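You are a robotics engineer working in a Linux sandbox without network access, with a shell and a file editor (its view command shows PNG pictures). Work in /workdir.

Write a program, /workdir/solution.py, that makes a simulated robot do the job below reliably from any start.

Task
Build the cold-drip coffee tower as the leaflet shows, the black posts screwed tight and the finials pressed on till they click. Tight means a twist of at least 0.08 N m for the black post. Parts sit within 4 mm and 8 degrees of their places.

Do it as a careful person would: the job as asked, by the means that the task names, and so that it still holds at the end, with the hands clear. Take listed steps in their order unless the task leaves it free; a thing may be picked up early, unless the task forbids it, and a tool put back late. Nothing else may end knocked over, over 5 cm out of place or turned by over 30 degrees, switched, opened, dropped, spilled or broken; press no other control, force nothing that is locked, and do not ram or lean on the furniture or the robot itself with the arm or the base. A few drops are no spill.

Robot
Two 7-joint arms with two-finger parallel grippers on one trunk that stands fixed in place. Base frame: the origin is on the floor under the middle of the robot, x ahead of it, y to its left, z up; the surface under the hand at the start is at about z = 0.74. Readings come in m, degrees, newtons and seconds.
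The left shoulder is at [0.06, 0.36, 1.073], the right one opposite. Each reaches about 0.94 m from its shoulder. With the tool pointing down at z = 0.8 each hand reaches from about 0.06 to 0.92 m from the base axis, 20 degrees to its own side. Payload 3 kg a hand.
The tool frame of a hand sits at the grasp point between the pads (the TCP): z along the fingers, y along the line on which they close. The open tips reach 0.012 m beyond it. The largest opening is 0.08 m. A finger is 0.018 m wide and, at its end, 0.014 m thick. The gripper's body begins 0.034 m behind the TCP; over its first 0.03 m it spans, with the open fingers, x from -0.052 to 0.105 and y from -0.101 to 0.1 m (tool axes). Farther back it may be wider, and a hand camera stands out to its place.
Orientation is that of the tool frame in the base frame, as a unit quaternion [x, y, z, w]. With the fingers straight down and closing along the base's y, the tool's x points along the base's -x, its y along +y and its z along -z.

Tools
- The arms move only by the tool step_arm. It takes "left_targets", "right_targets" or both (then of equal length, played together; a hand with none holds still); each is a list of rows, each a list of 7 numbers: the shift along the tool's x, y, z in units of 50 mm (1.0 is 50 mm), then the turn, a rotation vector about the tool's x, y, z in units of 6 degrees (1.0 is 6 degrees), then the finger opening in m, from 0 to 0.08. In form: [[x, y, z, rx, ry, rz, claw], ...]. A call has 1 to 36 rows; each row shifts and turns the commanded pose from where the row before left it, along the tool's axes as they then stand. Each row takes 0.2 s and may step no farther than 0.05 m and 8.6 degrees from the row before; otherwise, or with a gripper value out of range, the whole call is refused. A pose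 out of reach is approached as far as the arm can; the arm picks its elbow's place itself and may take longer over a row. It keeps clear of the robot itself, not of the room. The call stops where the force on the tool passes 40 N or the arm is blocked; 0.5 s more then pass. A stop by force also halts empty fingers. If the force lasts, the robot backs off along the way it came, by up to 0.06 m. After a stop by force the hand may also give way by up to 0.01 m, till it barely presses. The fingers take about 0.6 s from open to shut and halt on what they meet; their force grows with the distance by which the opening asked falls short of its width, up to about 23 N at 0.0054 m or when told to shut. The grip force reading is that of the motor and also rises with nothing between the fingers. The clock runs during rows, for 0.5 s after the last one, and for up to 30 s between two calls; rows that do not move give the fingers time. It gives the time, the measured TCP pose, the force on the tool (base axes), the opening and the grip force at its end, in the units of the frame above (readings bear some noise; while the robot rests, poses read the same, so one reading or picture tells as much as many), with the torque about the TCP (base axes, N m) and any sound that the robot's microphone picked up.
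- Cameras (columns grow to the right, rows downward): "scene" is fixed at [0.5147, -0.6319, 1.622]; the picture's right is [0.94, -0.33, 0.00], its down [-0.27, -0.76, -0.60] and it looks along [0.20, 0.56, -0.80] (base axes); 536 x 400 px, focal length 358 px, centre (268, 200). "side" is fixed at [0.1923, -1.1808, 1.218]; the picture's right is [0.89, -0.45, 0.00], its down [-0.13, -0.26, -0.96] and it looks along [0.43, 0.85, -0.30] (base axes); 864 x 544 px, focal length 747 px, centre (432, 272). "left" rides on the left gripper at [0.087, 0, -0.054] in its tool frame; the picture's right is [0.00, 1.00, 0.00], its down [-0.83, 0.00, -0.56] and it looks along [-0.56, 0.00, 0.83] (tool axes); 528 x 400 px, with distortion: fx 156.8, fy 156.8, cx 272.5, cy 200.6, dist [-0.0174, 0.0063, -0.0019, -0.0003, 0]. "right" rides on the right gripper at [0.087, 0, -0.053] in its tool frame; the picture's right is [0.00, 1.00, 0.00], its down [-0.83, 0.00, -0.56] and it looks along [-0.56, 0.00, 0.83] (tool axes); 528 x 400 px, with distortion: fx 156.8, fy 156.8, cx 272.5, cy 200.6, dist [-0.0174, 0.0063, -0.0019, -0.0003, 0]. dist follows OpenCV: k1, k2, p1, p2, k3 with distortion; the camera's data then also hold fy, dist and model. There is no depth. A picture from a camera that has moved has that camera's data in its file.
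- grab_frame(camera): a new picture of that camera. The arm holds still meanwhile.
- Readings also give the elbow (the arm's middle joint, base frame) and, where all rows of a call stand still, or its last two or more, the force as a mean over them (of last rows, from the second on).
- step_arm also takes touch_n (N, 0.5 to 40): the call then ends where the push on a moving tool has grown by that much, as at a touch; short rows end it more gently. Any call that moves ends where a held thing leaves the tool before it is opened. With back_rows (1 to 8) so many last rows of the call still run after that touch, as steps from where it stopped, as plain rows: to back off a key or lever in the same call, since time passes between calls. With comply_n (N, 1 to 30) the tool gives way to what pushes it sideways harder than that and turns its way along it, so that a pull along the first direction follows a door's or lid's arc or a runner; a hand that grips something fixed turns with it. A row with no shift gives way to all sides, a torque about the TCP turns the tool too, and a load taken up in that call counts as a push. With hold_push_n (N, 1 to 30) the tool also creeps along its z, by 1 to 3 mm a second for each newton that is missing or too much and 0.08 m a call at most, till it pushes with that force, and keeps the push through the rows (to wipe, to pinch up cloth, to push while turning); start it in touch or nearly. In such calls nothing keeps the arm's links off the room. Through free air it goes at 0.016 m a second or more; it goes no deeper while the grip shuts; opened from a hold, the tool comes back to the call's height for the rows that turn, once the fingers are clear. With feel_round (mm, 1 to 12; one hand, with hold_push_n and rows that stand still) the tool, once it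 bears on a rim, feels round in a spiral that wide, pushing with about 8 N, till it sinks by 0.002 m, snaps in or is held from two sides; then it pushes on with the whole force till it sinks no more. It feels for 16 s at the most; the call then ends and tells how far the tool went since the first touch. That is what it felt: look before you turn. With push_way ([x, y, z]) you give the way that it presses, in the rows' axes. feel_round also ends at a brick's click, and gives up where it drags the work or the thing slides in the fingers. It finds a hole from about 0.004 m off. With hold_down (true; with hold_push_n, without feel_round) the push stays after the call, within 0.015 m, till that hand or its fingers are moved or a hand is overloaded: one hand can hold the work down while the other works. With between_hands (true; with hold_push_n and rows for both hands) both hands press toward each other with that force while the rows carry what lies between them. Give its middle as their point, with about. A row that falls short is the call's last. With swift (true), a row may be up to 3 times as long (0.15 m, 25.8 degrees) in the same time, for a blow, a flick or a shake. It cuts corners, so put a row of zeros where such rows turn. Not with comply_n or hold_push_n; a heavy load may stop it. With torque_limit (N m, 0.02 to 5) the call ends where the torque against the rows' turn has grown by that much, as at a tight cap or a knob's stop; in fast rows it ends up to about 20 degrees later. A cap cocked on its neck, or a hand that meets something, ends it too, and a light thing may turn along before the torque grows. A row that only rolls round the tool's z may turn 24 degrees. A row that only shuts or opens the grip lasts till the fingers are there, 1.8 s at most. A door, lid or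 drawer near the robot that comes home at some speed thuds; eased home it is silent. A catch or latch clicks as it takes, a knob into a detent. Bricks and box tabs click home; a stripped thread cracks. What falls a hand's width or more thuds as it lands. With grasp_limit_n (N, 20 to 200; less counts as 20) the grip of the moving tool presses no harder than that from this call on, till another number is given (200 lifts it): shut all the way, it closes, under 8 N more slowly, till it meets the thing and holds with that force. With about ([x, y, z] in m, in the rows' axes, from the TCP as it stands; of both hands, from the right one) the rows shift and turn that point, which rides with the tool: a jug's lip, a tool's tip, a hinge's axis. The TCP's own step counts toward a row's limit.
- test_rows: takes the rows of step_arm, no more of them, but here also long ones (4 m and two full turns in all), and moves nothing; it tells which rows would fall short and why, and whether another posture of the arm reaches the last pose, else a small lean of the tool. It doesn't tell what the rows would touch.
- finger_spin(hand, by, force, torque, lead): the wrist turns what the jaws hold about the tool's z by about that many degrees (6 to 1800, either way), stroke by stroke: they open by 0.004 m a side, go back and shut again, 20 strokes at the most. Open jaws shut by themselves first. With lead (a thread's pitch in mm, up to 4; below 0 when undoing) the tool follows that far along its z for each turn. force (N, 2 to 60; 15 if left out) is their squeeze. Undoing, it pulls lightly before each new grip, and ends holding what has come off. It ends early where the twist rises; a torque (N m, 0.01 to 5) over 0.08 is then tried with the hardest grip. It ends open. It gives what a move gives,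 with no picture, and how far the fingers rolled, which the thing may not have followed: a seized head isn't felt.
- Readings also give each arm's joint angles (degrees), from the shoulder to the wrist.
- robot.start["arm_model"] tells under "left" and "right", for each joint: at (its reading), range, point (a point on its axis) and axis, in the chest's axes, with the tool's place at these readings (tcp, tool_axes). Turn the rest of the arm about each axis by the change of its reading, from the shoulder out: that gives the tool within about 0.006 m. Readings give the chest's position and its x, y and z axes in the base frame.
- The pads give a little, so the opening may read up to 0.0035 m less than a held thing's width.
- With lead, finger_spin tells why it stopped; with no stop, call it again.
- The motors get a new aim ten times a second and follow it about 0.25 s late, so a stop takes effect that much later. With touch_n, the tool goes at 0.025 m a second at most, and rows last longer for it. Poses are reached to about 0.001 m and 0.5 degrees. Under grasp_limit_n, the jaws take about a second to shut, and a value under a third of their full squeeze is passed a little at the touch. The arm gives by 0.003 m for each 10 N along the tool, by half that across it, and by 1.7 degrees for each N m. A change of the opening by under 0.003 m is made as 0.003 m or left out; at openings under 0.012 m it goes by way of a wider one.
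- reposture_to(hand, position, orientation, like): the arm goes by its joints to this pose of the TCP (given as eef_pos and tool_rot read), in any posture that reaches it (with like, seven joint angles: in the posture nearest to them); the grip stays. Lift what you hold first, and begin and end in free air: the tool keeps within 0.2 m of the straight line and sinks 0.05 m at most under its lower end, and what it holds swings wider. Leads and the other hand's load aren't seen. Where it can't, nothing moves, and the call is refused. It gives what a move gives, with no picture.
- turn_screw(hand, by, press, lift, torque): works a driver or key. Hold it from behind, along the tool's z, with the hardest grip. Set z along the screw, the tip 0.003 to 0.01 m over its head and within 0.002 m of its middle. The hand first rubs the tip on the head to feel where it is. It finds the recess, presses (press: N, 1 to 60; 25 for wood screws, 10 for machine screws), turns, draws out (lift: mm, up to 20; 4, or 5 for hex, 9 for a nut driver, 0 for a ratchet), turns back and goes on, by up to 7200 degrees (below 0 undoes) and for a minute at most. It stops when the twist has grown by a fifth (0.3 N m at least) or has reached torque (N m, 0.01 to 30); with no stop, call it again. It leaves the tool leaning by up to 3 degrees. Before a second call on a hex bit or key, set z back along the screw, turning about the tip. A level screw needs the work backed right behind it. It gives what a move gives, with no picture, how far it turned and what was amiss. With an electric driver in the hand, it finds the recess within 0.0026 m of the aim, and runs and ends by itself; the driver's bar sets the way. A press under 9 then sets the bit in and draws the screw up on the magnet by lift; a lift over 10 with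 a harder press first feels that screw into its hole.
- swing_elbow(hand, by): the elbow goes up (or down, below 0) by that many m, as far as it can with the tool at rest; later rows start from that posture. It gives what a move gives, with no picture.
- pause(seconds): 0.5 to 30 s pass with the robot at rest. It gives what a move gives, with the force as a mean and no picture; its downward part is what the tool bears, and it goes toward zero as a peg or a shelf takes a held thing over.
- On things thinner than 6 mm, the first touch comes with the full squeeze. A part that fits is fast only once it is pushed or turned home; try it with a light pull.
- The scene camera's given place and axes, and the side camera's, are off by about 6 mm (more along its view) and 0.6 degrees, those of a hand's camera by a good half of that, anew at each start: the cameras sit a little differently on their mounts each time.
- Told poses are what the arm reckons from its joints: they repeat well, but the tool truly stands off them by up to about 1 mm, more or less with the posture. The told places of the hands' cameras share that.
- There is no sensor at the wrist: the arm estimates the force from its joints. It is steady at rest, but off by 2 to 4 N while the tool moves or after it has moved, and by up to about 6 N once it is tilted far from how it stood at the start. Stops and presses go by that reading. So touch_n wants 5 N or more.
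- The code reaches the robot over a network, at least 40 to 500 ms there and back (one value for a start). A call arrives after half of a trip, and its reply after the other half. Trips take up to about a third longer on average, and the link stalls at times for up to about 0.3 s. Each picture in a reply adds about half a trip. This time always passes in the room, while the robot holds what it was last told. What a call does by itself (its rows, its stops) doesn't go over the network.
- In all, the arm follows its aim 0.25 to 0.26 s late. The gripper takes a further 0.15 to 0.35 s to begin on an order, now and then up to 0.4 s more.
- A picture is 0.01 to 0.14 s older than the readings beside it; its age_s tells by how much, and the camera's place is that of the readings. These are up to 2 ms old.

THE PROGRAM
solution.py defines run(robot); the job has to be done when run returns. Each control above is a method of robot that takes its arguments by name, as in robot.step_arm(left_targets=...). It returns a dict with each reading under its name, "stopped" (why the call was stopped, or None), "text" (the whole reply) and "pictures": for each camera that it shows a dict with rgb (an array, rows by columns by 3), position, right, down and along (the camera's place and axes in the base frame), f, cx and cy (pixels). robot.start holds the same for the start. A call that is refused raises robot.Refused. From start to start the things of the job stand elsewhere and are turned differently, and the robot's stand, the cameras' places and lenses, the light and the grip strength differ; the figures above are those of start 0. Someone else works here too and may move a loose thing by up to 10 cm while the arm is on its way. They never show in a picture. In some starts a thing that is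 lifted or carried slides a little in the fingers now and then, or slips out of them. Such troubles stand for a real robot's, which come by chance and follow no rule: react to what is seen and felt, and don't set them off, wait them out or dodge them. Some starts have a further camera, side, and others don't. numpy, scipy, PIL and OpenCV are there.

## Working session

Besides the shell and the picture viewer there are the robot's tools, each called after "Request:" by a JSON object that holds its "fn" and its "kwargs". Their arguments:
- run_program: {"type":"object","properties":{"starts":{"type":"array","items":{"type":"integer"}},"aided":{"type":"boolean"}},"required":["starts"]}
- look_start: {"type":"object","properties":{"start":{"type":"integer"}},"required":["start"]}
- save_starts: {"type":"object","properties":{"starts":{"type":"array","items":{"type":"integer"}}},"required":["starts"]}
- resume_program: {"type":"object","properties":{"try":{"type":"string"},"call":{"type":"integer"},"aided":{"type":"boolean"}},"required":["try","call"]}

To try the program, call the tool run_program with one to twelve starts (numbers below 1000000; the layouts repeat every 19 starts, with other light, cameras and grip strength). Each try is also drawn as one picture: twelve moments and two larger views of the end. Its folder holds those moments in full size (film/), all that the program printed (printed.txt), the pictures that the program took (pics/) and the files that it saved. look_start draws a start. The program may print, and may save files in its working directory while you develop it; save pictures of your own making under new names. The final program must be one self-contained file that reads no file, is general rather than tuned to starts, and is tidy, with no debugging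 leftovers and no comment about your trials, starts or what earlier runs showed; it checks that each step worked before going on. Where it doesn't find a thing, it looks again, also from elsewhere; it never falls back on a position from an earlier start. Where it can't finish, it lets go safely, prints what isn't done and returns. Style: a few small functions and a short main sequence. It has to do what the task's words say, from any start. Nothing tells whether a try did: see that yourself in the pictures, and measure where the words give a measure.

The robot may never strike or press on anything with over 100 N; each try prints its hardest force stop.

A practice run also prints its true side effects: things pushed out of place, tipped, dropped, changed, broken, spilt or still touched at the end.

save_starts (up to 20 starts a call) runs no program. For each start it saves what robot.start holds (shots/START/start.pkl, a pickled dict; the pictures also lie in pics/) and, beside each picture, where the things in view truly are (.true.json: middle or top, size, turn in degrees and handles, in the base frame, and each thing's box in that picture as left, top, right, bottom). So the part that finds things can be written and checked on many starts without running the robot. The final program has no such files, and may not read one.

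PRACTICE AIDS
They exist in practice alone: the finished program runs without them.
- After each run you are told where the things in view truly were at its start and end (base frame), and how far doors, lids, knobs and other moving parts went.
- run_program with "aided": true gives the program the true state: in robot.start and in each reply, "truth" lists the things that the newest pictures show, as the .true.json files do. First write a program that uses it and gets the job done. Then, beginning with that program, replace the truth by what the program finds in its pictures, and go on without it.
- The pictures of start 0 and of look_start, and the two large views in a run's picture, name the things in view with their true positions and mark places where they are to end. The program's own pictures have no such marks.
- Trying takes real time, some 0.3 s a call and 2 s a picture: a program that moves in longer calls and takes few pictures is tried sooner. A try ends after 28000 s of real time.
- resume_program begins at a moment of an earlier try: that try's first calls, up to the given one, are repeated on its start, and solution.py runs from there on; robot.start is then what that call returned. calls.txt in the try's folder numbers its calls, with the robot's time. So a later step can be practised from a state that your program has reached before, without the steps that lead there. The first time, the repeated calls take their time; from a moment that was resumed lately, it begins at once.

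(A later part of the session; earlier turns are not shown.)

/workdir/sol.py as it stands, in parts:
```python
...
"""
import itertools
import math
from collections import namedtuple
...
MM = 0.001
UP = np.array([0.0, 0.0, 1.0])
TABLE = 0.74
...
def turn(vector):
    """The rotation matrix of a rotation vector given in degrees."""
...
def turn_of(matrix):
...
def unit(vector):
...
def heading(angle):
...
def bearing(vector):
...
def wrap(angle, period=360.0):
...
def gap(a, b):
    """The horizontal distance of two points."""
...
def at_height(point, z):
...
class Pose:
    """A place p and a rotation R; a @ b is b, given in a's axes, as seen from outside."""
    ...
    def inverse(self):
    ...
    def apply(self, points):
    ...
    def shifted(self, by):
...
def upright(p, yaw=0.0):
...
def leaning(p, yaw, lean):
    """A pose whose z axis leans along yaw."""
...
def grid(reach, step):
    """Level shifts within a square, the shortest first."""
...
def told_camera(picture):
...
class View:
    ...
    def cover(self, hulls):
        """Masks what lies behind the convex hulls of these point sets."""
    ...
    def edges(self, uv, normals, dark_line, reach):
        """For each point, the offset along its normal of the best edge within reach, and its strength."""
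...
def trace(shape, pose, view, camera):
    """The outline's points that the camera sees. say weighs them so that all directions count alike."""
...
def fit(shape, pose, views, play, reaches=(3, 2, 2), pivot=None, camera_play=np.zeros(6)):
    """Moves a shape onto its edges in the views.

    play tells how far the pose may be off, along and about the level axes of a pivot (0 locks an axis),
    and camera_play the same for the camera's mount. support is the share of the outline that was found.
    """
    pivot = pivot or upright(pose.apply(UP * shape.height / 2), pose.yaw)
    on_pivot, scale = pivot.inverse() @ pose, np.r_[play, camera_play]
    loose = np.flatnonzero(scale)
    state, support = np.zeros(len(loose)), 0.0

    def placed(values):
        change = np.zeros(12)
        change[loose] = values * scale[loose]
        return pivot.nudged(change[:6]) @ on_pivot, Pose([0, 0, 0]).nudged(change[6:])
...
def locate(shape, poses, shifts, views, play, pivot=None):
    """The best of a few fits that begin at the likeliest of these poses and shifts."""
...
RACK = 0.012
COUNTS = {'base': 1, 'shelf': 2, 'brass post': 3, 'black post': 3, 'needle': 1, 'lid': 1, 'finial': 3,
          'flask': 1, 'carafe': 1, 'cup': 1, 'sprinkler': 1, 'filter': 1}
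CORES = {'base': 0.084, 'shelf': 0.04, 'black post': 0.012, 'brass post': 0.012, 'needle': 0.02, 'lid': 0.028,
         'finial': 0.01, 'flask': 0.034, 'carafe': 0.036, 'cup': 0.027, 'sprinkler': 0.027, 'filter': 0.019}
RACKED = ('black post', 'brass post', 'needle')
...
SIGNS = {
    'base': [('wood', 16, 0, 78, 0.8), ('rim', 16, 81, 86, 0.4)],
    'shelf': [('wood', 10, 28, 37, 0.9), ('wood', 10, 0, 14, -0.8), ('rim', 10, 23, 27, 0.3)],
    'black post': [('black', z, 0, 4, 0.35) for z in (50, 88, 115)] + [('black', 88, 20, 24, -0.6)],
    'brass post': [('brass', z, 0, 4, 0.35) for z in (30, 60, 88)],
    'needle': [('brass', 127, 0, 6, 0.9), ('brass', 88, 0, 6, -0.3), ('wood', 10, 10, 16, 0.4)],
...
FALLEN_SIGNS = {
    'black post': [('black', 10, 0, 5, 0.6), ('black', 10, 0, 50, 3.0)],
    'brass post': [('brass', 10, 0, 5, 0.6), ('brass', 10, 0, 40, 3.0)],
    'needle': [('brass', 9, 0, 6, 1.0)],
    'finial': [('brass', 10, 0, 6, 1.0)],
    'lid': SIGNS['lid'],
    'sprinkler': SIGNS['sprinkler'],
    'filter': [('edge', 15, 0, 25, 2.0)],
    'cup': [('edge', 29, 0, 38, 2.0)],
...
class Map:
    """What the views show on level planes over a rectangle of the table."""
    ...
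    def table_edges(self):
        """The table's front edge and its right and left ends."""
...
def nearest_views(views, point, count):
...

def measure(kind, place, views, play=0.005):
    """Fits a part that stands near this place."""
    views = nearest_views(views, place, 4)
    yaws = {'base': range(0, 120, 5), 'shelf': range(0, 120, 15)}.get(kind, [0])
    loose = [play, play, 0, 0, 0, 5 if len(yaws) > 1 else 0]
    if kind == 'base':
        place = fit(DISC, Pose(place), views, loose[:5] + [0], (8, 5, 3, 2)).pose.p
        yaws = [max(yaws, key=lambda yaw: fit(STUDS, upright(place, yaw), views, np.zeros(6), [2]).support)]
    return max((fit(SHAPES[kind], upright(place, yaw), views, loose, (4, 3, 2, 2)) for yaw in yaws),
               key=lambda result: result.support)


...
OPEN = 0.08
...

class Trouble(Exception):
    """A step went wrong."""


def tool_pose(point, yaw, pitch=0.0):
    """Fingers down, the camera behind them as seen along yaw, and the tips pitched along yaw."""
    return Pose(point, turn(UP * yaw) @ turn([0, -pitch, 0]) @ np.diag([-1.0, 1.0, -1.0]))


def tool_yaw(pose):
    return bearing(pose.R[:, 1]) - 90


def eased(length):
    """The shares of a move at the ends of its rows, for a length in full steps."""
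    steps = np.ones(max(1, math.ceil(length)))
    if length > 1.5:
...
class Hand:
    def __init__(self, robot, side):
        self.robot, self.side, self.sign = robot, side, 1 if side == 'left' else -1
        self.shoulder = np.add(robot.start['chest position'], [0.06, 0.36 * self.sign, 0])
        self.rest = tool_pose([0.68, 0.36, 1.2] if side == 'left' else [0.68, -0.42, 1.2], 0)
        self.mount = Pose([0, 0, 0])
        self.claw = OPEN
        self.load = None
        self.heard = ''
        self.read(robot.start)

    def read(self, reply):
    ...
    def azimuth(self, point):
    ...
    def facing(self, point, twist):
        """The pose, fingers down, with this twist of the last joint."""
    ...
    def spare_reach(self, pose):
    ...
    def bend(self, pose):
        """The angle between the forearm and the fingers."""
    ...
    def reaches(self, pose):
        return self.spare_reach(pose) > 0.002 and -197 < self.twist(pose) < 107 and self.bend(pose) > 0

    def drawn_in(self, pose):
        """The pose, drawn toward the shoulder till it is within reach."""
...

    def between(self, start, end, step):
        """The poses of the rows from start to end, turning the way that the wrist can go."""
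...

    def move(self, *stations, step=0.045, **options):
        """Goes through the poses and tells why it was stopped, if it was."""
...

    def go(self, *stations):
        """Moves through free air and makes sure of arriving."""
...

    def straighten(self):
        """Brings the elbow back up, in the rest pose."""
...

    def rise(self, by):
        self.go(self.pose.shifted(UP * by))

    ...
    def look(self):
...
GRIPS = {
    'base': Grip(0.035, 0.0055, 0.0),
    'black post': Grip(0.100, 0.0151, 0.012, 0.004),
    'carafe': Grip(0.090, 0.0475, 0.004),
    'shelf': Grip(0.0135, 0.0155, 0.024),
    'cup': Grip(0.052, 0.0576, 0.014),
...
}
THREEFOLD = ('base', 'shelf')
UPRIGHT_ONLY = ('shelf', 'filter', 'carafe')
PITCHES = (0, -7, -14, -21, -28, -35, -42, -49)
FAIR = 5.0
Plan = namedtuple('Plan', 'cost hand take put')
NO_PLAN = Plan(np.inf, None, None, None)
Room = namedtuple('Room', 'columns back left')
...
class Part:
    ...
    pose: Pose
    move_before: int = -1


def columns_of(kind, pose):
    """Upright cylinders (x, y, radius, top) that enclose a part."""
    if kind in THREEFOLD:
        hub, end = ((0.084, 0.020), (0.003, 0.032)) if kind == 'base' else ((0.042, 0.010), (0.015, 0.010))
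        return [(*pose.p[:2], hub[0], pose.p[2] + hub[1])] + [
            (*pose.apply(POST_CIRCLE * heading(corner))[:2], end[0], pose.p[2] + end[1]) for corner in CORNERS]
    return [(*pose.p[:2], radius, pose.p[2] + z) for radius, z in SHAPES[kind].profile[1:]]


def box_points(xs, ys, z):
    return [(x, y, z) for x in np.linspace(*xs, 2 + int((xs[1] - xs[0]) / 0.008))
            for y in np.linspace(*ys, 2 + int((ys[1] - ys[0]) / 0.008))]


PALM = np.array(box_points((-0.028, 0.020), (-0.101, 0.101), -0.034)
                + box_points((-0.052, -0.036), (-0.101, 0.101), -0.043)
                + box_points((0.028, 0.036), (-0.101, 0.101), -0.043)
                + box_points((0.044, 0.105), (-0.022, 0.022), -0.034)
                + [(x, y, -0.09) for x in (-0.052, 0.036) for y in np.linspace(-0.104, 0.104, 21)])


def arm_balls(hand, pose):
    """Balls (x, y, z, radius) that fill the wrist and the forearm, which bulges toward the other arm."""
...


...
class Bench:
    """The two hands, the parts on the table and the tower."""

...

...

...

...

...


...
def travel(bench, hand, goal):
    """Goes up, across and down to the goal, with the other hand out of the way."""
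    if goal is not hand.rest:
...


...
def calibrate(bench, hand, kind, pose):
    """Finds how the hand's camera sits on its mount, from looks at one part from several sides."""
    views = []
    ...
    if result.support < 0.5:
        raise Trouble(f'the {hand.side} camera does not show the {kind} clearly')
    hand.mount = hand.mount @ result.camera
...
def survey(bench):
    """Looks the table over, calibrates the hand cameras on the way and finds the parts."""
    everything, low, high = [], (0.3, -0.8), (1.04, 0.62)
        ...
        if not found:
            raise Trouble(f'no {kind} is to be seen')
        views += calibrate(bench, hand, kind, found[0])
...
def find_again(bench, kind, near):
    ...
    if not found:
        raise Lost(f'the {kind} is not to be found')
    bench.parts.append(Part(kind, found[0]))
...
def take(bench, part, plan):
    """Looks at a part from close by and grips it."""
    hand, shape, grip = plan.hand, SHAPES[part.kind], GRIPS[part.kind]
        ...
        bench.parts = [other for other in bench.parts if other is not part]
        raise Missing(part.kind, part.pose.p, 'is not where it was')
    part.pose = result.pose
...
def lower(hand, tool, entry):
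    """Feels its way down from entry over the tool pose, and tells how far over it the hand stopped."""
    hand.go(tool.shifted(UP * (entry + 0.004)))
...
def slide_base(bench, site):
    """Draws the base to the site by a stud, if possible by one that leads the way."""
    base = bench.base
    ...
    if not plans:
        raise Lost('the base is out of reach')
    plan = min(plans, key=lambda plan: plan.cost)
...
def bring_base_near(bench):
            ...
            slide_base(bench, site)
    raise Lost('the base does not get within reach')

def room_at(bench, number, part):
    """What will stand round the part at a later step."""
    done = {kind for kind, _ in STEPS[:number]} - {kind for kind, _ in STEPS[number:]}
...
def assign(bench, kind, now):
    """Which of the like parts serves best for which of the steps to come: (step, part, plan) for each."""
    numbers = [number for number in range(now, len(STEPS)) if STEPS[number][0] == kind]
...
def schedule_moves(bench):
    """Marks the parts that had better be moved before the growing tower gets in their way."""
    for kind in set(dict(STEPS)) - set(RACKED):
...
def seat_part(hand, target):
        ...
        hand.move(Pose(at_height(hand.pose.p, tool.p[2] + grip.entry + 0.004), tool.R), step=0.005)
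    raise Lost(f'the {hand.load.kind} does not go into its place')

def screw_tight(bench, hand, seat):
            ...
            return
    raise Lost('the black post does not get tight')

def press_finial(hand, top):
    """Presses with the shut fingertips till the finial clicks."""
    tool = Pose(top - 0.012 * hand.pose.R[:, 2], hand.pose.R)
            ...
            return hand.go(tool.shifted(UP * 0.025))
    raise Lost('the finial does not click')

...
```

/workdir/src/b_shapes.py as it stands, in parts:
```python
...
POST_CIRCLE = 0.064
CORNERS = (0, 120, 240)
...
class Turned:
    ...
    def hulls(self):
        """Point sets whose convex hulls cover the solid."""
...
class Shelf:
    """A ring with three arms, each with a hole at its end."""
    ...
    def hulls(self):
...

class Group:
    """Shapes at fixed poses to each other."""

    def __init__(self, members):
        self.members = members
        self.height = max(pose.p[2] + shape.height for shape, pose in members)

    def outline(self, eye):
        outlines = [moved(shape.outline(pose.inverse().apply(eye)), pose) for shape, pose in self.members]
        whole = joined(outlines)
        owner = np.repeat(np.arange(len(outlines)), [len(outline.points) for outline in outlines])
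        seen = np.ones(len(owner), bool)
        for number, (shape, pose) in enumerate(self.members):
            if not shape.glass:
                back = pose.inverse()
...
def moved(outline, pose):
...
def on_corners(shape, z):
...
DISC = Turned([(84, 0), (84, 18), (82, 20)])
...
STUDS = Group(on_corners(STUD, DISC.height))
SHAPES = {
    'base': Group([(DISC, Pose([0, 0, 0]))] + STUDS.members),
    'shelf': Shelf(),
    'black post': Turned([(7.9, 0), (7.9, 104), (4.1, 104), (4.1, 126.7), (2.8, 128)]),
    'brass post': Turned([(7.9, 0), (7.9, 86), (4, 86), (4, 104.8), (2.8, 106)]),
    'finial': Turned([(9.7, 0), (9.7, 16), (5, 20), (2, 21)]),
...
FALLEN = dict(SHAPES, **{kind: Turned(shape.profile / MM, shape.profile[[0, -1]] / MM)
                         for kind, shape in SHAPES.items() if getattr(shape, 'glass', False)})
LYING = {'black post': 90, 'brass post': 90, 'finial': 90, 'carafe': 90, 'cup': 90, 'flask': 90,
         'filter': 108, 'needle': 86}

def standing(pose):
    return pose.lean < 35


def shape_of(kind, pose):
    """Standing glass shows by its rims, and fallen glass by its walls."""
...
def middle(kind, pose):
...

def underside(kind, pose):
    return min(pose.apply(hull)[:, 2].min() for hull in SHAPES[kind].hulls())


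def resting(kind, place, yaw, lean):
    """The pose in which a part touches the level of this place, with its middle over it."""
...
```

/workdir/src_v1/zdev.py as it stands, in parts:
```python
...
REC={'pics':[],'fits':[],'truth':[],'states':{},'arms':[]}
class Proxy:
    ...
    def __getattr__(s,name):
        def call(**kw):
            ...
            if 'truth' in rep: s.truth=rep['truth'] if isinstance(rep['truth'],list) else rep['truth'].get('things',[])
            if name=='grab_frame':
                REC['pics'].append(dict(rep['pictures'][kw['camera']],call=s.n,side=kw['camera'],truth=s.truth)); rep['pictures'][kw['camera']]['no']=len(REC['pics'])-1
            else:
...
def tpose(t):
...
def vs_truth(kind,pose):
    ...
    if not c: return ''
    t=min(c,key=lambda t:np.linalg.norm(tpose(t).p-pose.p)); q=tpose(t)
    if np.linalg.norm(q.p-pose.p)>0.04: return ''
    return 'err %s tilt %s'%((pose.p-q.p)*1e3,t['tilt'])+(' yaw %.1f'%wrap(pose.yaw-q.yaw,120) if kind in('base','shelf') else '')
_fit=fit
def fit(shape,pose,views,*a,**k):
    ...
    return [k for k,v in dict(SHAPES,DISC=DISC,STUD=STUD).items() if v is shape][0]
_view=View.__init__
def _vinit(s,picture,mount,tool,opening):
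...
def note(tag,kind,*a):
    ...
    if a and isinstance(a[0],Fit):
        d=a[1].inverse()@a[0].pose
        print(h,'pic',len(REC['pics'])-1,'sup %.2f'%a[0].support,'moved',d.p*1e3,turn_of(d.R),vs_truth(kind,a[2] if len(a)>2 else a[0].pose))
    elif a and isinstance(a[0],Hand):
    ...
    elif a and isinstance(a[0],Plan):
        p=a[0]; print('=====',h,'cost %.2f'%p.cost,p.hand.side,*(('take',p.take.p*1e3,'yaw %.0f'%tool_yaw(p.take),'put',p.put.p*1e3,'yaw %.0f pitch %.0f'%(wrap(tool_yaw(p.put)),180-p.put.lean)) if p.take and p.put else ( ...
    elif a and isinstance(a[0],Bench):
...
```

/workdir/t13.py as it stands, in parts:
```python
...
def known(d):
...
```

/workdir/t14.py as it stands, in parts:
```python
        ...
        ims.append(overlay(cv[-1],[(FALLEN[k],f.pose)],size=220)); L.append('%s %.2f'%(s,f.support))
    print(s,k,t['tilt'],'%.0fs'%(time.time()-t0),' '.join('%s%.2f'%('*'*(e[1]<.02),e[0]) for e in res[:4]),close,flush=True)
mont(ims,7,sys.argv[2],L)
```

```bash
cd /workdir && sed -i "s/'\*'\*(e\[1\]<.02)/'*'*int(e[1]<.02)/" t14.py && export OMP_NUM_THREADS=1 && (python t14.py 'black post,brass post' pics/a.png > f1.txt &  python t14.py 'needle,finial,filter,cup,carafe,flask,sprinkler' pics/b.png > f2.txt; wait); sort -k2,3 f1.txt f2.txt
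```

```text
100 black post 90 4s *0.72 0.43 0.38 0.38 CLOSE 0.85 [0.34 0.14 0.31] lean 91 flip 0
100 black post 90 4s *0.82 0.45 0.38 0.32 CLOSE 0.83 [ 0.72 -0.6  -0.88] lean 90 flip 0
102 black post 90 3s *0.89 0.43 0.41 0.41 CLOSE 0.83 [ 0.5  -0.26 -0.48] lean 90 flip 0
103 black post 82 2s *0.52 0.42 0.30 0.26 CLOSE 0.77 [ 1.43 -1.44 -2.53] lean 82 flip 0
103 black post 90 3s *0.76 0.60 0.59 0.39 CLOSE 0.82 [ 1.38 -1.   -0.02] lean 89 flip 0
104 black post 90 2s 0.64 0.37 0.36 0.34 
104 black post 90 3s 0.93 0.93 *0.80 0.73 CLOSE 0.90 [-0.89 -0.72  0.43] lean 89 flip 0
105 black post 97 3s *0.88 0.43 0.37 0.34 CLOSE 0.88 [ 0.32  0.84 -0.48] lean 96 flip 0
106 black post 90 3s *0.89 0.39 0.35 0.29 CLOSE 0.82 [-0.75 -0.1   0.2 ] lean 91 flip 0
107 black post 90 4s *0.86 *0.85 0.34 0.32 CLOSE 0.81 [-0.06  1.64  0.17] lean 89 flip 0
108 black post 102 3s *0.85 0.37 0.36 0.36 CLOSE 0.81 [ 0.06  0.61 -0.55] lean 102 flip 0
109 black post 97 4s *0.94 0.46 0.44 0.40 CLOSE 0.79 [-0.69  0.17  0.03] lean 97 flip 0
100 brass post 99 2s *0.66 0.44 0.37 0.36 CLOSE 0.54 [ 1.7  -0.79  0.53] lean 98 flip 0
101 brass post 90 1s *0.74 CLOSE 0.74 [ 1.31 -0.11 -2.06] lean 90 flip 0
101 brass post 90 2s *0.75 0.71 0.71 CLOSE 0.80 [1.25 1.04 0.58] lean 92 flip 0
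102 brass post 102 1s *0.62 0.49 CLOSE 0.79 [ 0.56 -0.21 -0.54] lean 102 flip 0
103 brass post 105 2s *0.73 0.68 0.62 CLOSE 0.70 [ 1.45 -0.86 -0.01] lean 105 flip 0
103 brass post 90 2s 0.69 *0.62 0.29 0.28 CLOSE 0.69 [ 1.11 -0.85  0.91] lean 92 flip 0
104 brass post 104 2s 0.71 *0.54 0.33 CLOSE 0.51 [-15.39   3.88 -13.55] lean 85 flip 0
104 brass post 90 2s *0.72 0.46 0.35 CLOSE 0.73 [-1.08 -0.1   0.45] lean 87 flip 0
105 brass post 90 1s 0.42 0.34 
105 brass post 90 2s 0.80 0.80 *0.69 CLOSE 0.73 [-0.4   0.93 -0.49] lean 90 flip 0
107 brass post 90 2s *0.79 0.63 0.50 0.35 CLOSE 0.80 [0.49 0.48 0.51] lean 90 flip 0
107 brass post 99 2s *0.84 0.45 0.37 0.23 CLOSE 0.69 [0.1 0.6 0.1] lean 100 flip 0
108 brass post 90 1s *0.73 0.37 CLOSE 0.76 [-0.87 -0.04 -0.15] lean 89 flip 0
109 brass post 101 2s 0.71 0.71 *0.63 0.31 CLOSE 0.79 [ 0.22 -0.1  -0.7 ] lean 102 flip 0
109 brass post 90 1s *0.75 0.41 CLOSE 0.81 [-0.11 -0.27  1.05] lean 92 flip 0
104 carafe 85 2s *0.50 0.29 0.28 0.25 CLOSE 0.66 [-0.17 -0.55  0.43] lean 84 flip 0
102 carafe 90 3s *0.70 0.34 0.32 0.29 CLOSE 0.53 [ 1.22  0.55 -0.63] lean 91 flip 0
108 carafe 90 3s *0.64 0.32 0.24 0.22 CLOSE 0.62 [ 2.54 -1.77 -2.4 ] lean 92 flip 0
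109 carafe 90 3s *0.67 0.26 0.26 0.15 CLOSE 0.61 [ 0.8  -0.45 -0.83] lean 89 flip 0
100 carafe 92 3s *0.56 0.31 0.22 0.20 CLOSE 0.64 [0.87 1.33 1.09] lean 90 flip 0
100 cup 180 2s 0.35 0.33 0.24 0.21 
103 cup 180 2s *0.55 0.42 0.34 0.30 CLOSE 0.74 [-0.19  1.41 -0.62] lean 179 flip 0
106 cup 69 2s *0.38 0.31 0.21 0.18 CLOSE 0.55 [ 1.3   1.27 -7.42] lean 75 flip 0
102 cup 90 2s *0.67 0.34 0.26 0.25 CLOSE 0.59 [2.07 1.   1.19] lean 90 flip 0
107 cup 90 2s *0.55 0.27 0.18 0.10 CLOSE 0.58 [-3.26 -0.99  0.84] lean 89 flip 0
108 cup 90 2s *0.69 0.40 0.27 0.22 CLOSE 0.55 [ 2.26 -1.96 -0.32] lean 92 flip 0
109 cup 90 2s *0.65 0.37 0.35 0.32 CLOSE 0.51 [ 0.85 -2.61  0.85] lean 91 flip 0
100 filter 108 2s *0.65 0.22 0.17 0.14 CLOSE 0.61 [1.31 0.93 1.6 ] lean 106 flip 0
101 filter 108 2s *0.61 0.36 0.26 0.19 CLOSE 0.66 [0.67 2.01 1.1 ] lean 108 flip 0
102 filter 108 1s *0.64 0.36 0.23 0.18 CLOSE 0.65 [0.89 0.74 1.34] lean 108 flip 0
108 filter 108 1s 0.32 0.27 0.23 0.23 
109 filter 108 1s 0.47 0.45 0.37 *0.37 CLOSE 0.41 [-0.01 -1.12  2.65] lean 108 flip 0
101 finial 85 1s 0.77 0.73 *0.66 0.55 CLOSE 0.57 [ 0.51  1.31 -0.85] lean 90 flip 0
103 flask 50 2s *0.38 0.26 0.20 0.19 CLOSE 0.42 [-3.44 -2.47 -8.48] lean 87 flip 0
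102 flask 90 3s *0.70 0.29 0.24 0.22 CLOSE 0.55 [ 1.64  0.68 -0.09] lean 90 flip 0
104 flask 90 3s *0.56 0.28 0.12 0.11 CLOSE 0.43 [ 0.91 -0.42  0.42] lean 88 flip 0
107 flask 90 3s *0.66 0.41 0.19 0.18 CLOSE 0.50 [-2.15 -0.49  0.5 ] lean 88 flip 0
108 flask 90 3s *0.56 0.21 0.18 0.14 CLOSE 0.52 [ 1.56 -2.73  1.7 ] lean 90 flip 0
105 flask 93 3s *0.49 0.25 0.20 0.17 CLOSE 0.55 [ 0.24 -3.17  0.66] lean 92 flip 0
100 needle 87 2s *0.57 0.46 0.12 CLOSE 0.37 [-0.62  6.5  -2.96] lean 84 flip 0
101 needle 87 2s 0.60 *0.58 0.40 CLOSE 0.77 [ 0.87  1.   -0.73] lean 86 flip 0
102 needle 87 2s *0.79 0.46 0.42 0.40 CLOSE 0.63 [ 1.44  0.26 -0.16] lean 87 flip 0
103 needle 87 2s 0.59 *0.52 0.37 0.37 CLOSE 0.52 [ 1.74  4.2  -4.12] lean 85 flip 0
104 needle 87 1s *0.48 0.36 CLOSE 0.54 [14.31 -3.91  1.51] lean 93 flip 0
106 needle 87 2s *0.57 0.47 0.33 0.27 CLOSE 0.51 [ 1.72 -1.69  1.56] lean 88 flip 0
107 needle 87 2s *0.69 0.55 0.45 0.40 CLOSE 0.61 [-1.29 -0.3   0.14] lean 88 flip 0
107 sprinkler 156 1s *0.54 0.33 0.23 0.13 CLOSE 0.56 [ 0.95 -0.12 -7.18] lean 179 flip 0
104 sprinkler 180 0s *0.53 0.26 0.19 0.13 CLOSE 0.65 [ 0.56 -2.01  2.47] lean 175 flip 0
106 sprinkler 180 1s *0.65 0.56 0.25 0.21 CLOSE 0.59 [ 1.06 -2.44 -0.7 ] lean 178 flip 0
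```

View /workdir/pics/a.png

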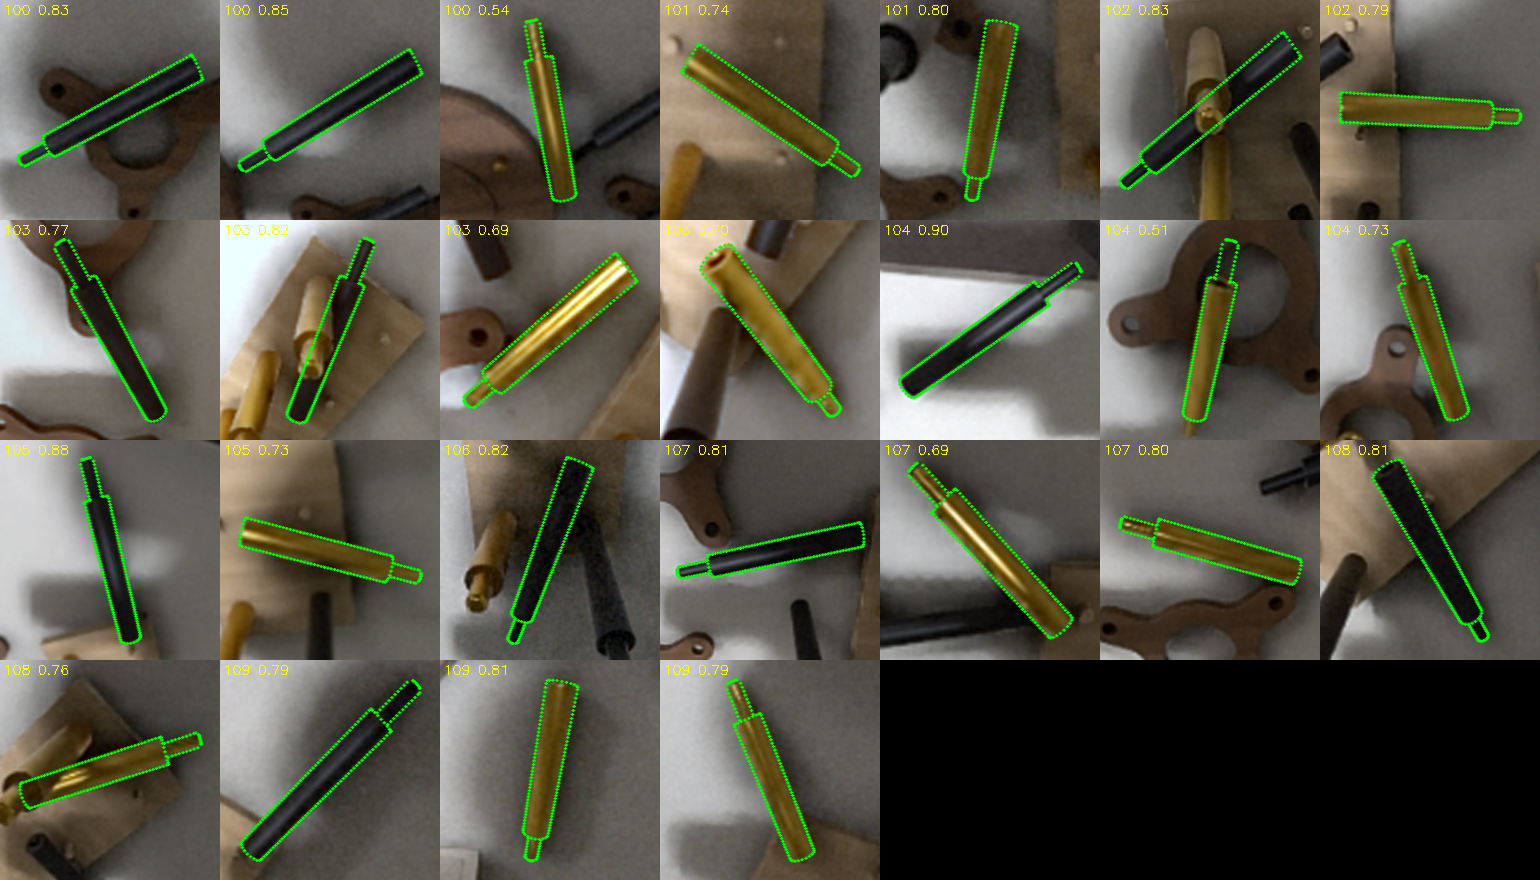

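```bash
cd /workdir && python - <<'E'
s=open('src/b_shapes.py').read()
s=s.replace('''def underside(kind, pose):
    return min(pose.apply(hull)[:, 2].min() for hull in SHAPES[kind].hulls())
''','''def hulls_of(kind, pose):
    return [pose.apply(hull) for hull in (DISC if kind == 'base' else SHAPES[kind]).hulls()]


def underside(kind, pose):
    return np.vstack(hulls_of(kind, pose))[:, 2].min()
''')
s=s.replace('''class Group:
    """Shapes at fixed poses to each other."""
''','''class Group:
    """Shapes at fixed poses to each other."""
    glass = False
''').replace("getattr(shape, 'glass', False)","shape.glass")
s=s.replace('''    def __init__(self, members):
        self.members = members
        self.height = max(pose.p[2] + shape.height for shape, pose in members)

    def outline(self, eye):
        outlines = [moved(shape.outline(pose.inverse().apply(eye)), pose) for shape, pose in self.members]
''','''    def __init__(self, members, covers=()):
        self.members, self.covers = members, list(covers)
        self.height = max(pose.p[2] + shape.height for shape, pose in members)

    def outline(self, eye):
        outlines = [moved(shape.outline(pose.inverse().apply(eye)), pose) for shape, pose in self.members]
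''').replace("in enumerate(self.members):","in enumerate(self.members + self.covers):").replace('"""Shapes at fixed poses to each other."""','"""Shapes at fixed poses to each other, and others that only cover them."""')
s=s.replace('''

def standing(''','''THREEFOLD = ('base', 'shelf')


def standing(''')
open('src/b_shapes.py','w').write(s)

s=open('src/d_search.py').read()
old=s[s.index('def measure('):]
new='''def measure(kind, place, views, reach=0.006):
    """Fits a part that stands near this place."""
    views = nearest_views(views, place, 4)
    yaws = {'base': range(0, 120, 5), 'shelf': range(0, 120, 6)}.get(kind, [0])
    play = [0.003, 0.003, 0, 0, 0, 3 * (kind in THREEFOLD)]
    if kind == 'base':
        place, reach = locate(DISC, [Pose(place)], grid(0.012, 0.002), views, play[:5] + [0]).pose.p, 0
        yaws = [max(yaws, key=lambda yaw: fit(STUDS, upright(place, yaw), views, np.zeros(6), [2]).support)]
    return locate(SHAPES[kind], [upright(place, yaw) for yaw in yaws], grid(reach, 0.002), views, play)


def unclaimed(chart, kind, others, edges):
    """Where on the map a part could be, given the other parts (kind, pose) and the table's edges."""
    x, y = chart.grid[..., 0], chart.grid[..., 1]
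    allowed = (x > edges[0] - 0.03) & (x < edges[0] + 0.52) & (y > edges[1])
    for other, pose in others:
        allowed &= np.hypot(x - pose.p[0], y - pose.p[1]) > CORES[other] + CORES[kind]
    return allowed


def search(chart, kind, count, others, edges):
    """The poses of up to count standing parts of a kind, the best first."""
    found = []
    peaks = chart.peaks(SIGNS[kind], unclaimed(chart, kind, others, edges), count + 3)
    for place, score in peaks:
        if score > peaks[min(count, len(peaks)) - 1][1] - 0.3:
            result = measure(kind, at_height(place, TABLE + RACK * (kind in RACKED)), chart.views, 0.01)
            found.append((score + result.support, result.pose))
    found.sort(key=lambda entry: -entry[0])
    return [pose for merit, pose in found[:count] if merit > 0.9]


def any_pose(kind, place, views, reach, slants=(0,)):
    """The best fit of a part near this place: standing, lying or upside down, on the table or on something low."""
    shape, place = SHAPES[kind], at_height(place, TABLE)
    yaws = range(0, 120, 6) if kind == 'shelf' else [0]
    stances = [[upright(place, yaw) for yaw in yaws]]
    if kind in LYING:
        stances.append([resting(kind, place, yaw, LYING[kind] + slant) for yaw in range(0, 360, 8) for slant in slants])
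    if kind in ('cup', 'lid', 'sprinkler'):
        stances.append([resting(kind, place, 0, 180)])
    shifts = np.vstack([grid(reach, max(0.0015, reach / 10)) + UP * z for z in (0, RACK, DISC.height)])
    tilt = 0.5 if shape.height > 0.05 else 3
    results = [locate(shape_of(kind, poses[0]), poses, shifts, views,
                      [0.002, 0.002, 0.002, *((tilt, tilt) if poses[0].lean % 180 < 1 else (0, 4)), 3])
               for poses in stances]
    return max(results, key=lambda result: result.support)


def search_fallen(chart, kind, others, edges, views):
    """Fits for a part that may have come to rest in any way, the best first."""
    allowed = unclaimed(chart, 'finial', [other for other in others if other[0] == kind != 'shelf'], edges)
    allowed &= np.abs(chart.grid[..., 0] - edges[0] - 0.24) < 0.23
    places = [place for signs, count in ((SIGNS[kind], 2), (FALLEN_SIGNS.get(kind, SIGNS[kind]), 6))
              for place, _ in chart.peaks(signs, allowed, count, 0.02)]
    reach = 0.06 if kind == 'needle' else np.clip(SHAPES[kind].height / 3, 0.012, 0.03)
    results = [any_pose(kind, place, nearest_views(views, place, 3), reach) for place in places]
    results = [result for result in results if all(
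        np.linalg.norm(middle(kind, result.pose) - middle(other, pose)) > 0.014 for other, pose in others)]
    return sorted(results, key=lambda result: -result.support)
'''
s=s.replace(old,new).replace("""    'lid': SIGNS['lid'],
    'sprinkler': SIGNS['sprinkler'],
""","")
open('src/d_search.py','w').write(s)

s=open('src/e_hand.py').read()
s=s.replace('''def tool_yaw(pose):
    return bearing(pose.R[:, 1]) - 90


''','').replace("tool_yaw(pose)","pose.yaw")
s=s.replace('''class Trouble(Exception):
    """A step went wrong."""
''','''class Trouble(Exception):
    """A step went wrong and may be tried again."""


class Stuck(Exception):
    """The job cannot go on."""


@dataclass
class Load:
    """What a hand holds: its pose in the tool's axes, where the tool took it, and how it lay there."""
    kind: str
    pose: Pose
    taken: Pose
    stood: bool
''')
s=s.replace("""        self.heard = ''
        self.read""","""        self.heard = ''
        self.failed = []
        self.read""")
s=s.replace("""        return self.spare_reach(pose) > 0.002 and -197 < self.twist(pose) < 107 and self.bend(pose) > 0
""","""        return (self.spare_reach(pose) > 0.002 and -197 < self.twist(pose) < 107
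                and self.bend(pose) > 0 and pose.lean > 127)
""")
old=s[s.index('    def between('):s.index('    def move(')]
new='''    def swing(self, start, end):
        """The spin about the vertical, the way that the wrist can go, and the tilt that lead from start to end."""
        spin = (self.twist(end) - self.twist(start)) * self.sign + wrap(self.azimuth(end.p) - self.azimuth(start.p))
        return spin, turn_of(start.R.T @ turn(-UP * spin) @ end.R)

    def between(self, start, end, step):
        """The poses of the rows from start to end."""
        spin, tilt = self.swing(start, end)
        length = max(np.linalg.norm(end.p - start.p) / step, math.hypot(spin, np.linalg.norm(tilt)) / 7.8)
        return [Pose(start.p + share * (end.p - start.p), turn(UP * spin * share) @ start.R @ turn(tilt * share))
                for share in eased(length)]

'''
s=s.replace(old,new)
old=s[s.index('    def go('):s.index('    def straighten(')]
new='''    def go(self, *stations, step=0.045):
        """Moves through free air and makes sure of arriving."""
        for _ in range(3):
            if self.move(*stations, step=step):
                break
            miss = self.pose.inverse() @ stations[-1]
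            if np.linalg.norm(miss.p) < 0.002 and miss.lean < 1 and abs(miss.yaw) < 1:
                return
            stations = stations[-1:]
        self.check_load()
        self.failed.append(stations[-1])
        raise Trouble(f'the {self.side} arm does not get to {stations[-1].p.round(3)}')

    def check_load(self):
        if self.load and self.opening < GRIPS[self.load.kind].width - 0.003:
            raise Trouble(f'the {self.load.kind} has slipped in the fingers')

'''
s=s.replace(old,new)
s=s.replace("self.go(self.pose.shifted(UP * by))","self.go(self.pose.shifted(UP * by), self.drawn_in(self.pose.shifted(UP * by)))" if 0 else "self.move(self.drawn_in(self.pose.shifted(UP * by)))")
open('src/e_hand.py','w').write(s)

s=open('src/f_plan.py').read()
s=s.replace("THREEFOLD = ('base', 'shelf')\n","""# Where along its axis a lying part is gripped, and from what lean a part drops back onto its foot.
LYING_GRIPS = {'black post': 0.090, 'brass post': 0.070, 'finial': 0.011, 'carafe': 0.086, 'cup': 0.050,
               'flask': 0.095, 'filter': 0.043, 'needle': 0.121}
RIGHTING = {'finial': 24, 'filter': 28, 'cup': 10}
""")
s=s.replace("FAIR = 5.0\n","FAIR, BLOCKED = 5.0, 16.0\n")
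old=s[s.index('def columns_of('):s.index('def box_points(')]
new='''def columns_of(kind, pose):
    """Upright cylinders (x, y, radius, top) that enclose a part."""
    if kind in THREEFOLD:
        hub, end = ((0.084, 0.020), (0.003, 0.032)) if kind == 'base' else ((0.042, 0.010), (0.015, 0.010))
        return [(*pose.p[:2], hub[0], pose.p[2] + hub[1])] + [
            (*pose.apply(POST_CIRCLE * heading(corner))[:2], end[0], pose.p[2] + end[1]) for corner in CORNERS]
    radii, heights = SHAPES[kind].profile.T
    if standing(pose):
        return [(*pose.p[:2], radius, pose.p[2] + heights[radii >= radius].max()) for radius in set(radii)]
    levels = np.linspace(0, heights[-1], 12)
    return [(x, y, radius, z + radius * math.sin(math.radians(pose.lean)))
            for (x, y, z), radius in zip(pose.apply(np.outer(levels, UP)), np.interp(levels, heights, radii))]


def top_of(kind, pose):
    return max(column[3] for column in columns_of(kind, pose))


'''
s=s.replace(old,new)
old=s[s.index('def arm_balls('):]
new='''def finger_points(opening):
    return np.array([(x, side * (opening / 2 + y), z) for x in (-0.009, 0, 0.009) for side in (-1, 1)
                     for z, thick in ((0.012, 0.014), (-0.004, 0.016), (-0.02, 0.02)) for y in (0, thick)])


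def body_of(hand, pose, extra=()):
    """Points and radii that fill the palm, the extra points in the tool's axes, the wrist and the forearm."""
    wrist = hand.wrist(pose)
    back = unit(hand.shoulder + UP * 0.12 - wrist)
    inward = hand.sign * unit(np.cross(back, pose.R[:, 2]))
    along = np.repeat(np.arange(-0.04, 0.4, 0.04), 3)
    bulge = np.interp(along, [-0.04, 0, 0.06, 0.22], [0.01, 0.08, 0.08, 0]) * np.resize([0, 0.5, 1], len(along))
    groups = [(pose.apply(np.vstack([PALM, *extra])), 0.0),
              (pose.apply(np.outer([-0.13, -0.17, -0.21, -0.25], UP)), 0.046),
              (wrist + np.outer(along, back) + np.outer(bulge, inward), 0.053)]
    return np.vstack([points for points, _ in groups]), np.hstack([[r] * len(points) for points, r in groups])


def beside(points, columns):
    """How far each point is to the side of each column."""
    return np.hypot(points[:, :1] - columns[:, 0], points[:, 1:2] - columns[:, 1]) - columns[:, 2]


def clearance(hand, pose, room, opening=None):
    """How near the palm and forearm, and with an opening the fingers, come to anything."""
    points, radii = body_of(hand, pose, [finger_points(opening)] if opening else [])
    columns = room.columns[room.columns[:, 3] > points[:, 2].min() - 0.05]
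    aside, above = beside(points, columns), points[:, 2:] - columns[:, 3]
    things = np.where((aside > 0) & (above > 0), np.hypot(aside, above), np.maximum(aside, above)).min(1, initial=1)
    back = max(room.back, pose.p[0] + 0.03)
    walls = np.minimum(0.88 * (back - points[:, 0]) + 0.47 * (points[:, 2] - TABLE), room.left - points[:, 1])
    return min(np.min(things - radii), np.min(walls - radii) / 8 + 0.012, points[:len(PALM), 2].min() - TABLE)


def awkwardness(hand, tool, room, opening=None):
    """The cost of a tool pose: for passing near things, for a twisted or stretched arm and for having failed."""
    free, spare = clearance(hand, tool, room, opening), hand.spare_reach(tool)
    failures = sum(gap(pose.p, tool.p) < 0.03 and np.trace(pose.R.T @ tool.R) > 2.9 for pose in hand.failed)
    return (50 * max(0, 0.02 - free) + 2500 * max(0, 0.004 - free) + 0.3 * (hand.twist(tool) / 150) ** 2
            + 5 * max(0, 0.04 - spare) + 400 * max(0, 0.009 - spare) + max(0, 15 - hand.bend(tool)) / 10 + 3 * failures)


def holds(part, pitch):
    """For each way to hold a part: its pose in the tool's axes, and the tool poses that take it so."""
    kind, pose = part.kind, part.pose
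    point, yaws = UP * GRIPS[kind].height, range(0, 360, 10)
    if kind == 'shelf':
        point, yaws = point - heading(0) * (Shelf.hub + Shelf.bore) / 2, CORNERS
        tools = [pose @ tool_pose(point, yaw, pitch) for yaw in (90, -90)]
    elif standing(pose):
        tools = [pose @ tool_pose(point, 0, pitch)]
    elif pose.lean > 150:
        tools = [tool_pose(pose.apply(UP * SHAPES[kind].height / 3), pose.yaw, pitch)]
    else:
        tools, yaws = [tool_pose(pose.apply(UP * LYING_GRIPS[kind]), pose.yaw + flip, pitch) for flip in (0, 180)], [0]
    for tool in tools:
        tips = tool.apply(finger_points(0))[:, 2].min()
        held = tool.shifted(UP * max(0, underside(kind, pose) + 0.0015 - tips)).inverse() @ pose
        yield held, [pose @ upright([0, 0, 0], yaw) @ held.inverse() for yaw in yaws]


def best_tool(hand, tools, lift, room, opening=None):
    """The least awkward of these tool poses, and its cost."""
    return min(((awkwardness(hand, tool, room, opening), tool) for tool in tools
                if hand.reaches(tool) and hand.reaches(tool.shifted(UP * lift))),
               key=lambda option: option[0], default=(np.inf, None))


def above_floor(room, part):
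    """The room without what the part lies on."""
    return room._replace(columns=room.columns[room.columns[:, 3] > underside(part.kind, part.pose) + 0.003])


def plan_carry(hand, part, target, room, entry=0.0, pitches=PITCHES):
    """The cheapest way for this hand to take the part and to set it down at the target, if there is one."""
    best, around = NO_PLAN, above_floor(room, part)
    yaws = CORNERS if part.kind == 'shelf' else range(0, 360, 10) if target and target.lean % 180 < 45 else (-50, 0, 50)
    for pitch in pitches:
        extra = abs(pitch) / (12 if standing(part.pose) else 50)
        for held, takes in holds(part, pitch) if best.cost > extra else ():
            putting, put = (0, None) if target is None else best_tool(
                hand, [Pose(target.p, turn(UP * yaw) @ target.R) @ held.inverse() for yaw in yaws], entry + 0.012, room)
            if putting + extra < best.cost:
                taking, take = best_tool(hand, takes, 0.03, around, GRIPS[part.kind].width + 0.018)
                best = min(best, Plan(taking + putting + extra, hand, take, put), key=lambda plan: plan.cost)
    return best


def passing_height(hand, pose, columns, margin):
    """The least height of the TCP at which the hand and its load pass over everything here."""
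    extra = [finger_points(max(hand.opening, hand.claw))]
    if hand.load:
        extra.append(np.vstack(hulls_of(hand.load.kind, hand.load.pose))[::5])
        if not hand.load.stood:
            extra.append(-UP @ pose.R * (SHAPES[hand.load.kind].height + 0.01))
    points, radii = body_of(hand, pose, extra)
    tops = np.where(beside(points, columns) < radii[:, None] + margin, columns[:, 3], TABLE).max(1)
    return pose.p[2] + np.max(tops + radii + margin - points[:, 2])


def way_over(hand, start, via, goal, columns):
    """Poses from over start, by way of a point, to over the goal. They rise once and sink once, and only as
    far as they must with a load; an empty hand keeps well up."""
    corners = np.array([start.p, via, goal.p])
    marks = np.cumsum([0, gap(start.p, via) + 1e-6, gap(via, goal.p) + 1e-6])
    spin, tilt = hand.swing(start, goal)
    rows = max(marks[-1] / (0.025 if hand.load else 0.04), math.hypot(spin, np.linalg.norm(tilt)) / 7.7)
    poses = [Pose([np.interp(share * marks[-1], marks, axis) for axis in corners.T],
                  turn(UP * spin * share) @ start.R @ turn(tilt * share))
             for share in np.linspace(0, 1, math.ceil(rows) + 1)]
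    heights = np.r_[start.p[2], np.zeros(len(poses) - 2), goal.p[2]]
    for _ in range(2):
        needs = [passing_height(hand, pose, columns, 0.016 if hand.load else 0.022) for pose in poses]
        heights = np.maximum(heights, ndimage.maximum_filter1d(needs, 3 if hand.load else 7))
        heights = np.minimum(np.maximum.accumulate(heights), np.maximum.accumulate(heights[::-1])[::-1])
        poses = [hand.drawn_in(Pose(at_height(pose.p, z), pose.R)) for pose, z in zip(poses, heights)]
    return poses


def low_way(hand, start, goal, room, front):
    """The way for a load that keeps it lowest, with little detour."""
    vias = [start.p + reach * heading(angle) for reach in (0.07, 0.14) for angle in range(0, 360, 24)]
    vias = [via for via in vias if via[0] > min(front + 0.07, start.p[0]) and via[0] < room.back - 0.05
            and via[1] < max(room.left - 0.11, start.p[1]) and 0.33 < gap(via, hand.shoulder) < 0.78]
    ways = [way_over(hand, start, via, goal, room.columns) for via in [(start.p + goal.p) / 2] + vias]
    return min(ways, key=lambda way: sum(gap(a.p, b.p) * (b.p[2] - start.p[2] + 0.05) for a, b in zip(way, way[1:])))


def distances(points, start, end):
    """The horizontal distances of points from the stretch between start and end."""
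    way, offsets = (end - start)[:2], points[:, :2] - start[:2]
    share = np.clip(offsets @ way / (way @ way + 1e-12), 0, 1)
    return np.linalg.norm(offsets - np.outer(share, way), axis=1)
'''
s=s.replace(old,new)
open('src/f_plan.py','w').write(s)
E
cat > src/g_job.py <<'E'


# ---------------------------------------------------------------- the bench

def seats(kind, z, corners=False):
    return [(kind, pose) for _, pose in on_corners(None, z * MM)] if corners else [(kind, Pose(UP * z * MM))]


STEPS = (seats('black post', 20, True) + seats('carafe', 20) + seats('shelf', 124) + seats('cup', 120)
         + seats('filter', 123) + seats('sprinkler', 174) + seats('brass post', 134, True) + seats('shelf', 220)
         + seats('finial', 231, True) + seats('flask', 216) + seats('lid', 306) + seats('needle', 215))
LEFT_HANDED = ('black post', 'brass post', 'shelf')
CLEARLY = 0.42


class Bench:
    """The two hands, the parts on the table and the tower."""

    def __init__(self, robot):
        self.robot = robot
        self.hands = self.left, self.right = Hand(robot, 'left'), Hand(robot, 'right')
        self.parts, self.built, self.holders, self.lost = [], [], [], []
        self.base = self.edges = self.walls = None

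    def hand_for(self, kind):
        return self.left if kind in LEFT_HANDED else self.right

    def of_kind(self, kind):
        return [part for part in self.parts if part.kind == kind]

    def tower(self):
        return Group(SHAPES['base'].members + [(SHAPES[kind], seat) for kind, seat in self.built])

    def things(self, without=(), built=None):
        """The kind and the pose of every part whose place is known."""
        return ([(part.kind, part.pose) for part in self.parts + [self.base] if part not in without]
                + [(kind, self.base.pose @ seat) for kind, seat in (self.built if built is None else built)])

    def room(self, without=(), built=None):
        columns = [column for thing in self.things(without, built) for column in columns_of(*thing)]
        return Room(np.array(columns + self.holders), *self.walls)

    def lose(self, part, why):
        """Notes that a part has to be looked for, and breaks the step off."""
        self.parts = [other for other in self.parts if other is not part]
        self.lost.append((part.kind, part.pose.p))
        raise Trouble(f'the {part.kind} {why}')


def park(bench, hand):
    if gap(hand.pose.p, hand.rest.p) > 0.01:
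        travel(bench, hand, hand.rest)
        if abs(hand.joints[2]) > 12:
            hand.straighten()


def travel(bench, hand, goal):
    """Goes up, across and down to the goal, with the other hand out of the way."""
    if goal is not hand.rest:
        if abs(hand.joints[2]) > 35 and not hand.load:
            park(bench, hand)
        park(bench, bench.left if hand is bench.right else bench.right)
    if hand.load:
        way = low_way(hand, hand.pose.shifted(UP * 0.03), goal, bench.room(), bench.edges[0])
        hand.move(hand.pose.shifted(UP * 0.03), step=0.015)
        hand.check_load()
        hand.go(*way, goal, step=0.03)
        hand.check_load()
    else:
        columns = bench.room().columns if bench.base else np.array([[0, 0, 9, TABLE + 0.22]])
        hand.go(*way_over(hand, hand.pose, (hand.pose.p + goal.p) / 2, goal, columns), goal)


# ---------------------------------------------------------------- finding the parts

def calibrate(bench, hand, kind, pose):
    """Finds how the hand's camera sits on its mount, from looks at one part from several sides."""
    views = []
    for twist, z in ((75, 1.0), (75, 0.91), (-5, 0.91), (-85, 0.91), (-165, 0.91)):
        high = hand.drawn_in(hand.facing(at_height(pose.p, 1.0), twist))
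        hand.go(Pose(at_height(high.p, z), high.R)) if views else travel(bench, hand, high)
        views.append(hand.look())
    result = fit(SHAPES[kind], measure(kind, pose.p, views, 0.012).pose, views, [0.005, 0.005, 0.0003, 0, 0, 3],
                 (8, 6, 4, 3, 2, 2, 2), camera_play=[0.003, 0.003, 0.004, 0.5, 0.5, 0.5])
    if result.support < 0.5:
        raise Trouble(f'the {hand.side} camera does not show the {kind} clearly')
    hand.mount = hand.mount @ result.camera
    return views


def survey(bench):
    """Looks the table over, calibrates the hand cameras on the way and finds the parts."""
    everything, low, high = [], (0.3, -0.8), (1.04, 0.62)
    for hand, kind, stations in (
            (bench.right, 'base', ((0.53, -0.52, 0), (0.76, -0.52, 60), (0.76, -0.3, 120), (0.53, -0.3, 0),
                                   (0.53, -0.08, 0), (0.74, -0.08, 120))),
            (bench.left, 'shelf', ((0.53, 0.36, 0), (0.76, 0.38, -90), (0.76, 0.14, -120), (0.53, 0.12, 0)))):
        views = []
        for x, y, yaw in stations:
            travel(bench, hand, tool_pose([x, y, 1.0], yaw))
            views.append(hand.look())
        chart = Map(views, low, high)
        bench.edges = bench.edges or chart.table_edges()
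        found = search(chart, kind, 1, [], bench.edges)
        if not found:
            raise Trouble(f'no {kind} is to be seen')
        views += calibrate(bench, hand, kind, found[0])
        for view in views:
            view.camera = told_camera(view.picture) @ hand.mount
        everything += views
    chart, things = Map(everything, low, high), []
    for kind, count in COUNTS.items():
        things += [(kind, pose) for pose in search(chart, kind, count, things, bench.edges)]
    bench.base, *bench.parts = [Part(*thing) for thing in things]
    bench.holders = [(*pose.p[:2], 0.035, TABLE + RACK) for kind, pose in things if kind in RACKED]
    bench.walls = bench.edges[0] + 0.45, max(pose.p[1] for _, pose in things) + 0.11


def look_round(bench, point, height, count):
    """Views of a point from several sides, from this height or as near to it as there is room."""
    hand = min(bench.hands, key=lambda hand: gap(hand.shoulder, point))
    hand.claw, room, views = OPEN, bench.room(), []
    for sector in sorted(np.array_split(np.arange(-170, 91, 20), count),
                         key=lambda sector: sector[0] * (-1 if hand.twist(hand.pose) > -40 else 1)):
        options = []
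        for twist, back in itertools.product(sector, (0, 0.04, 0.08, 0.12)):
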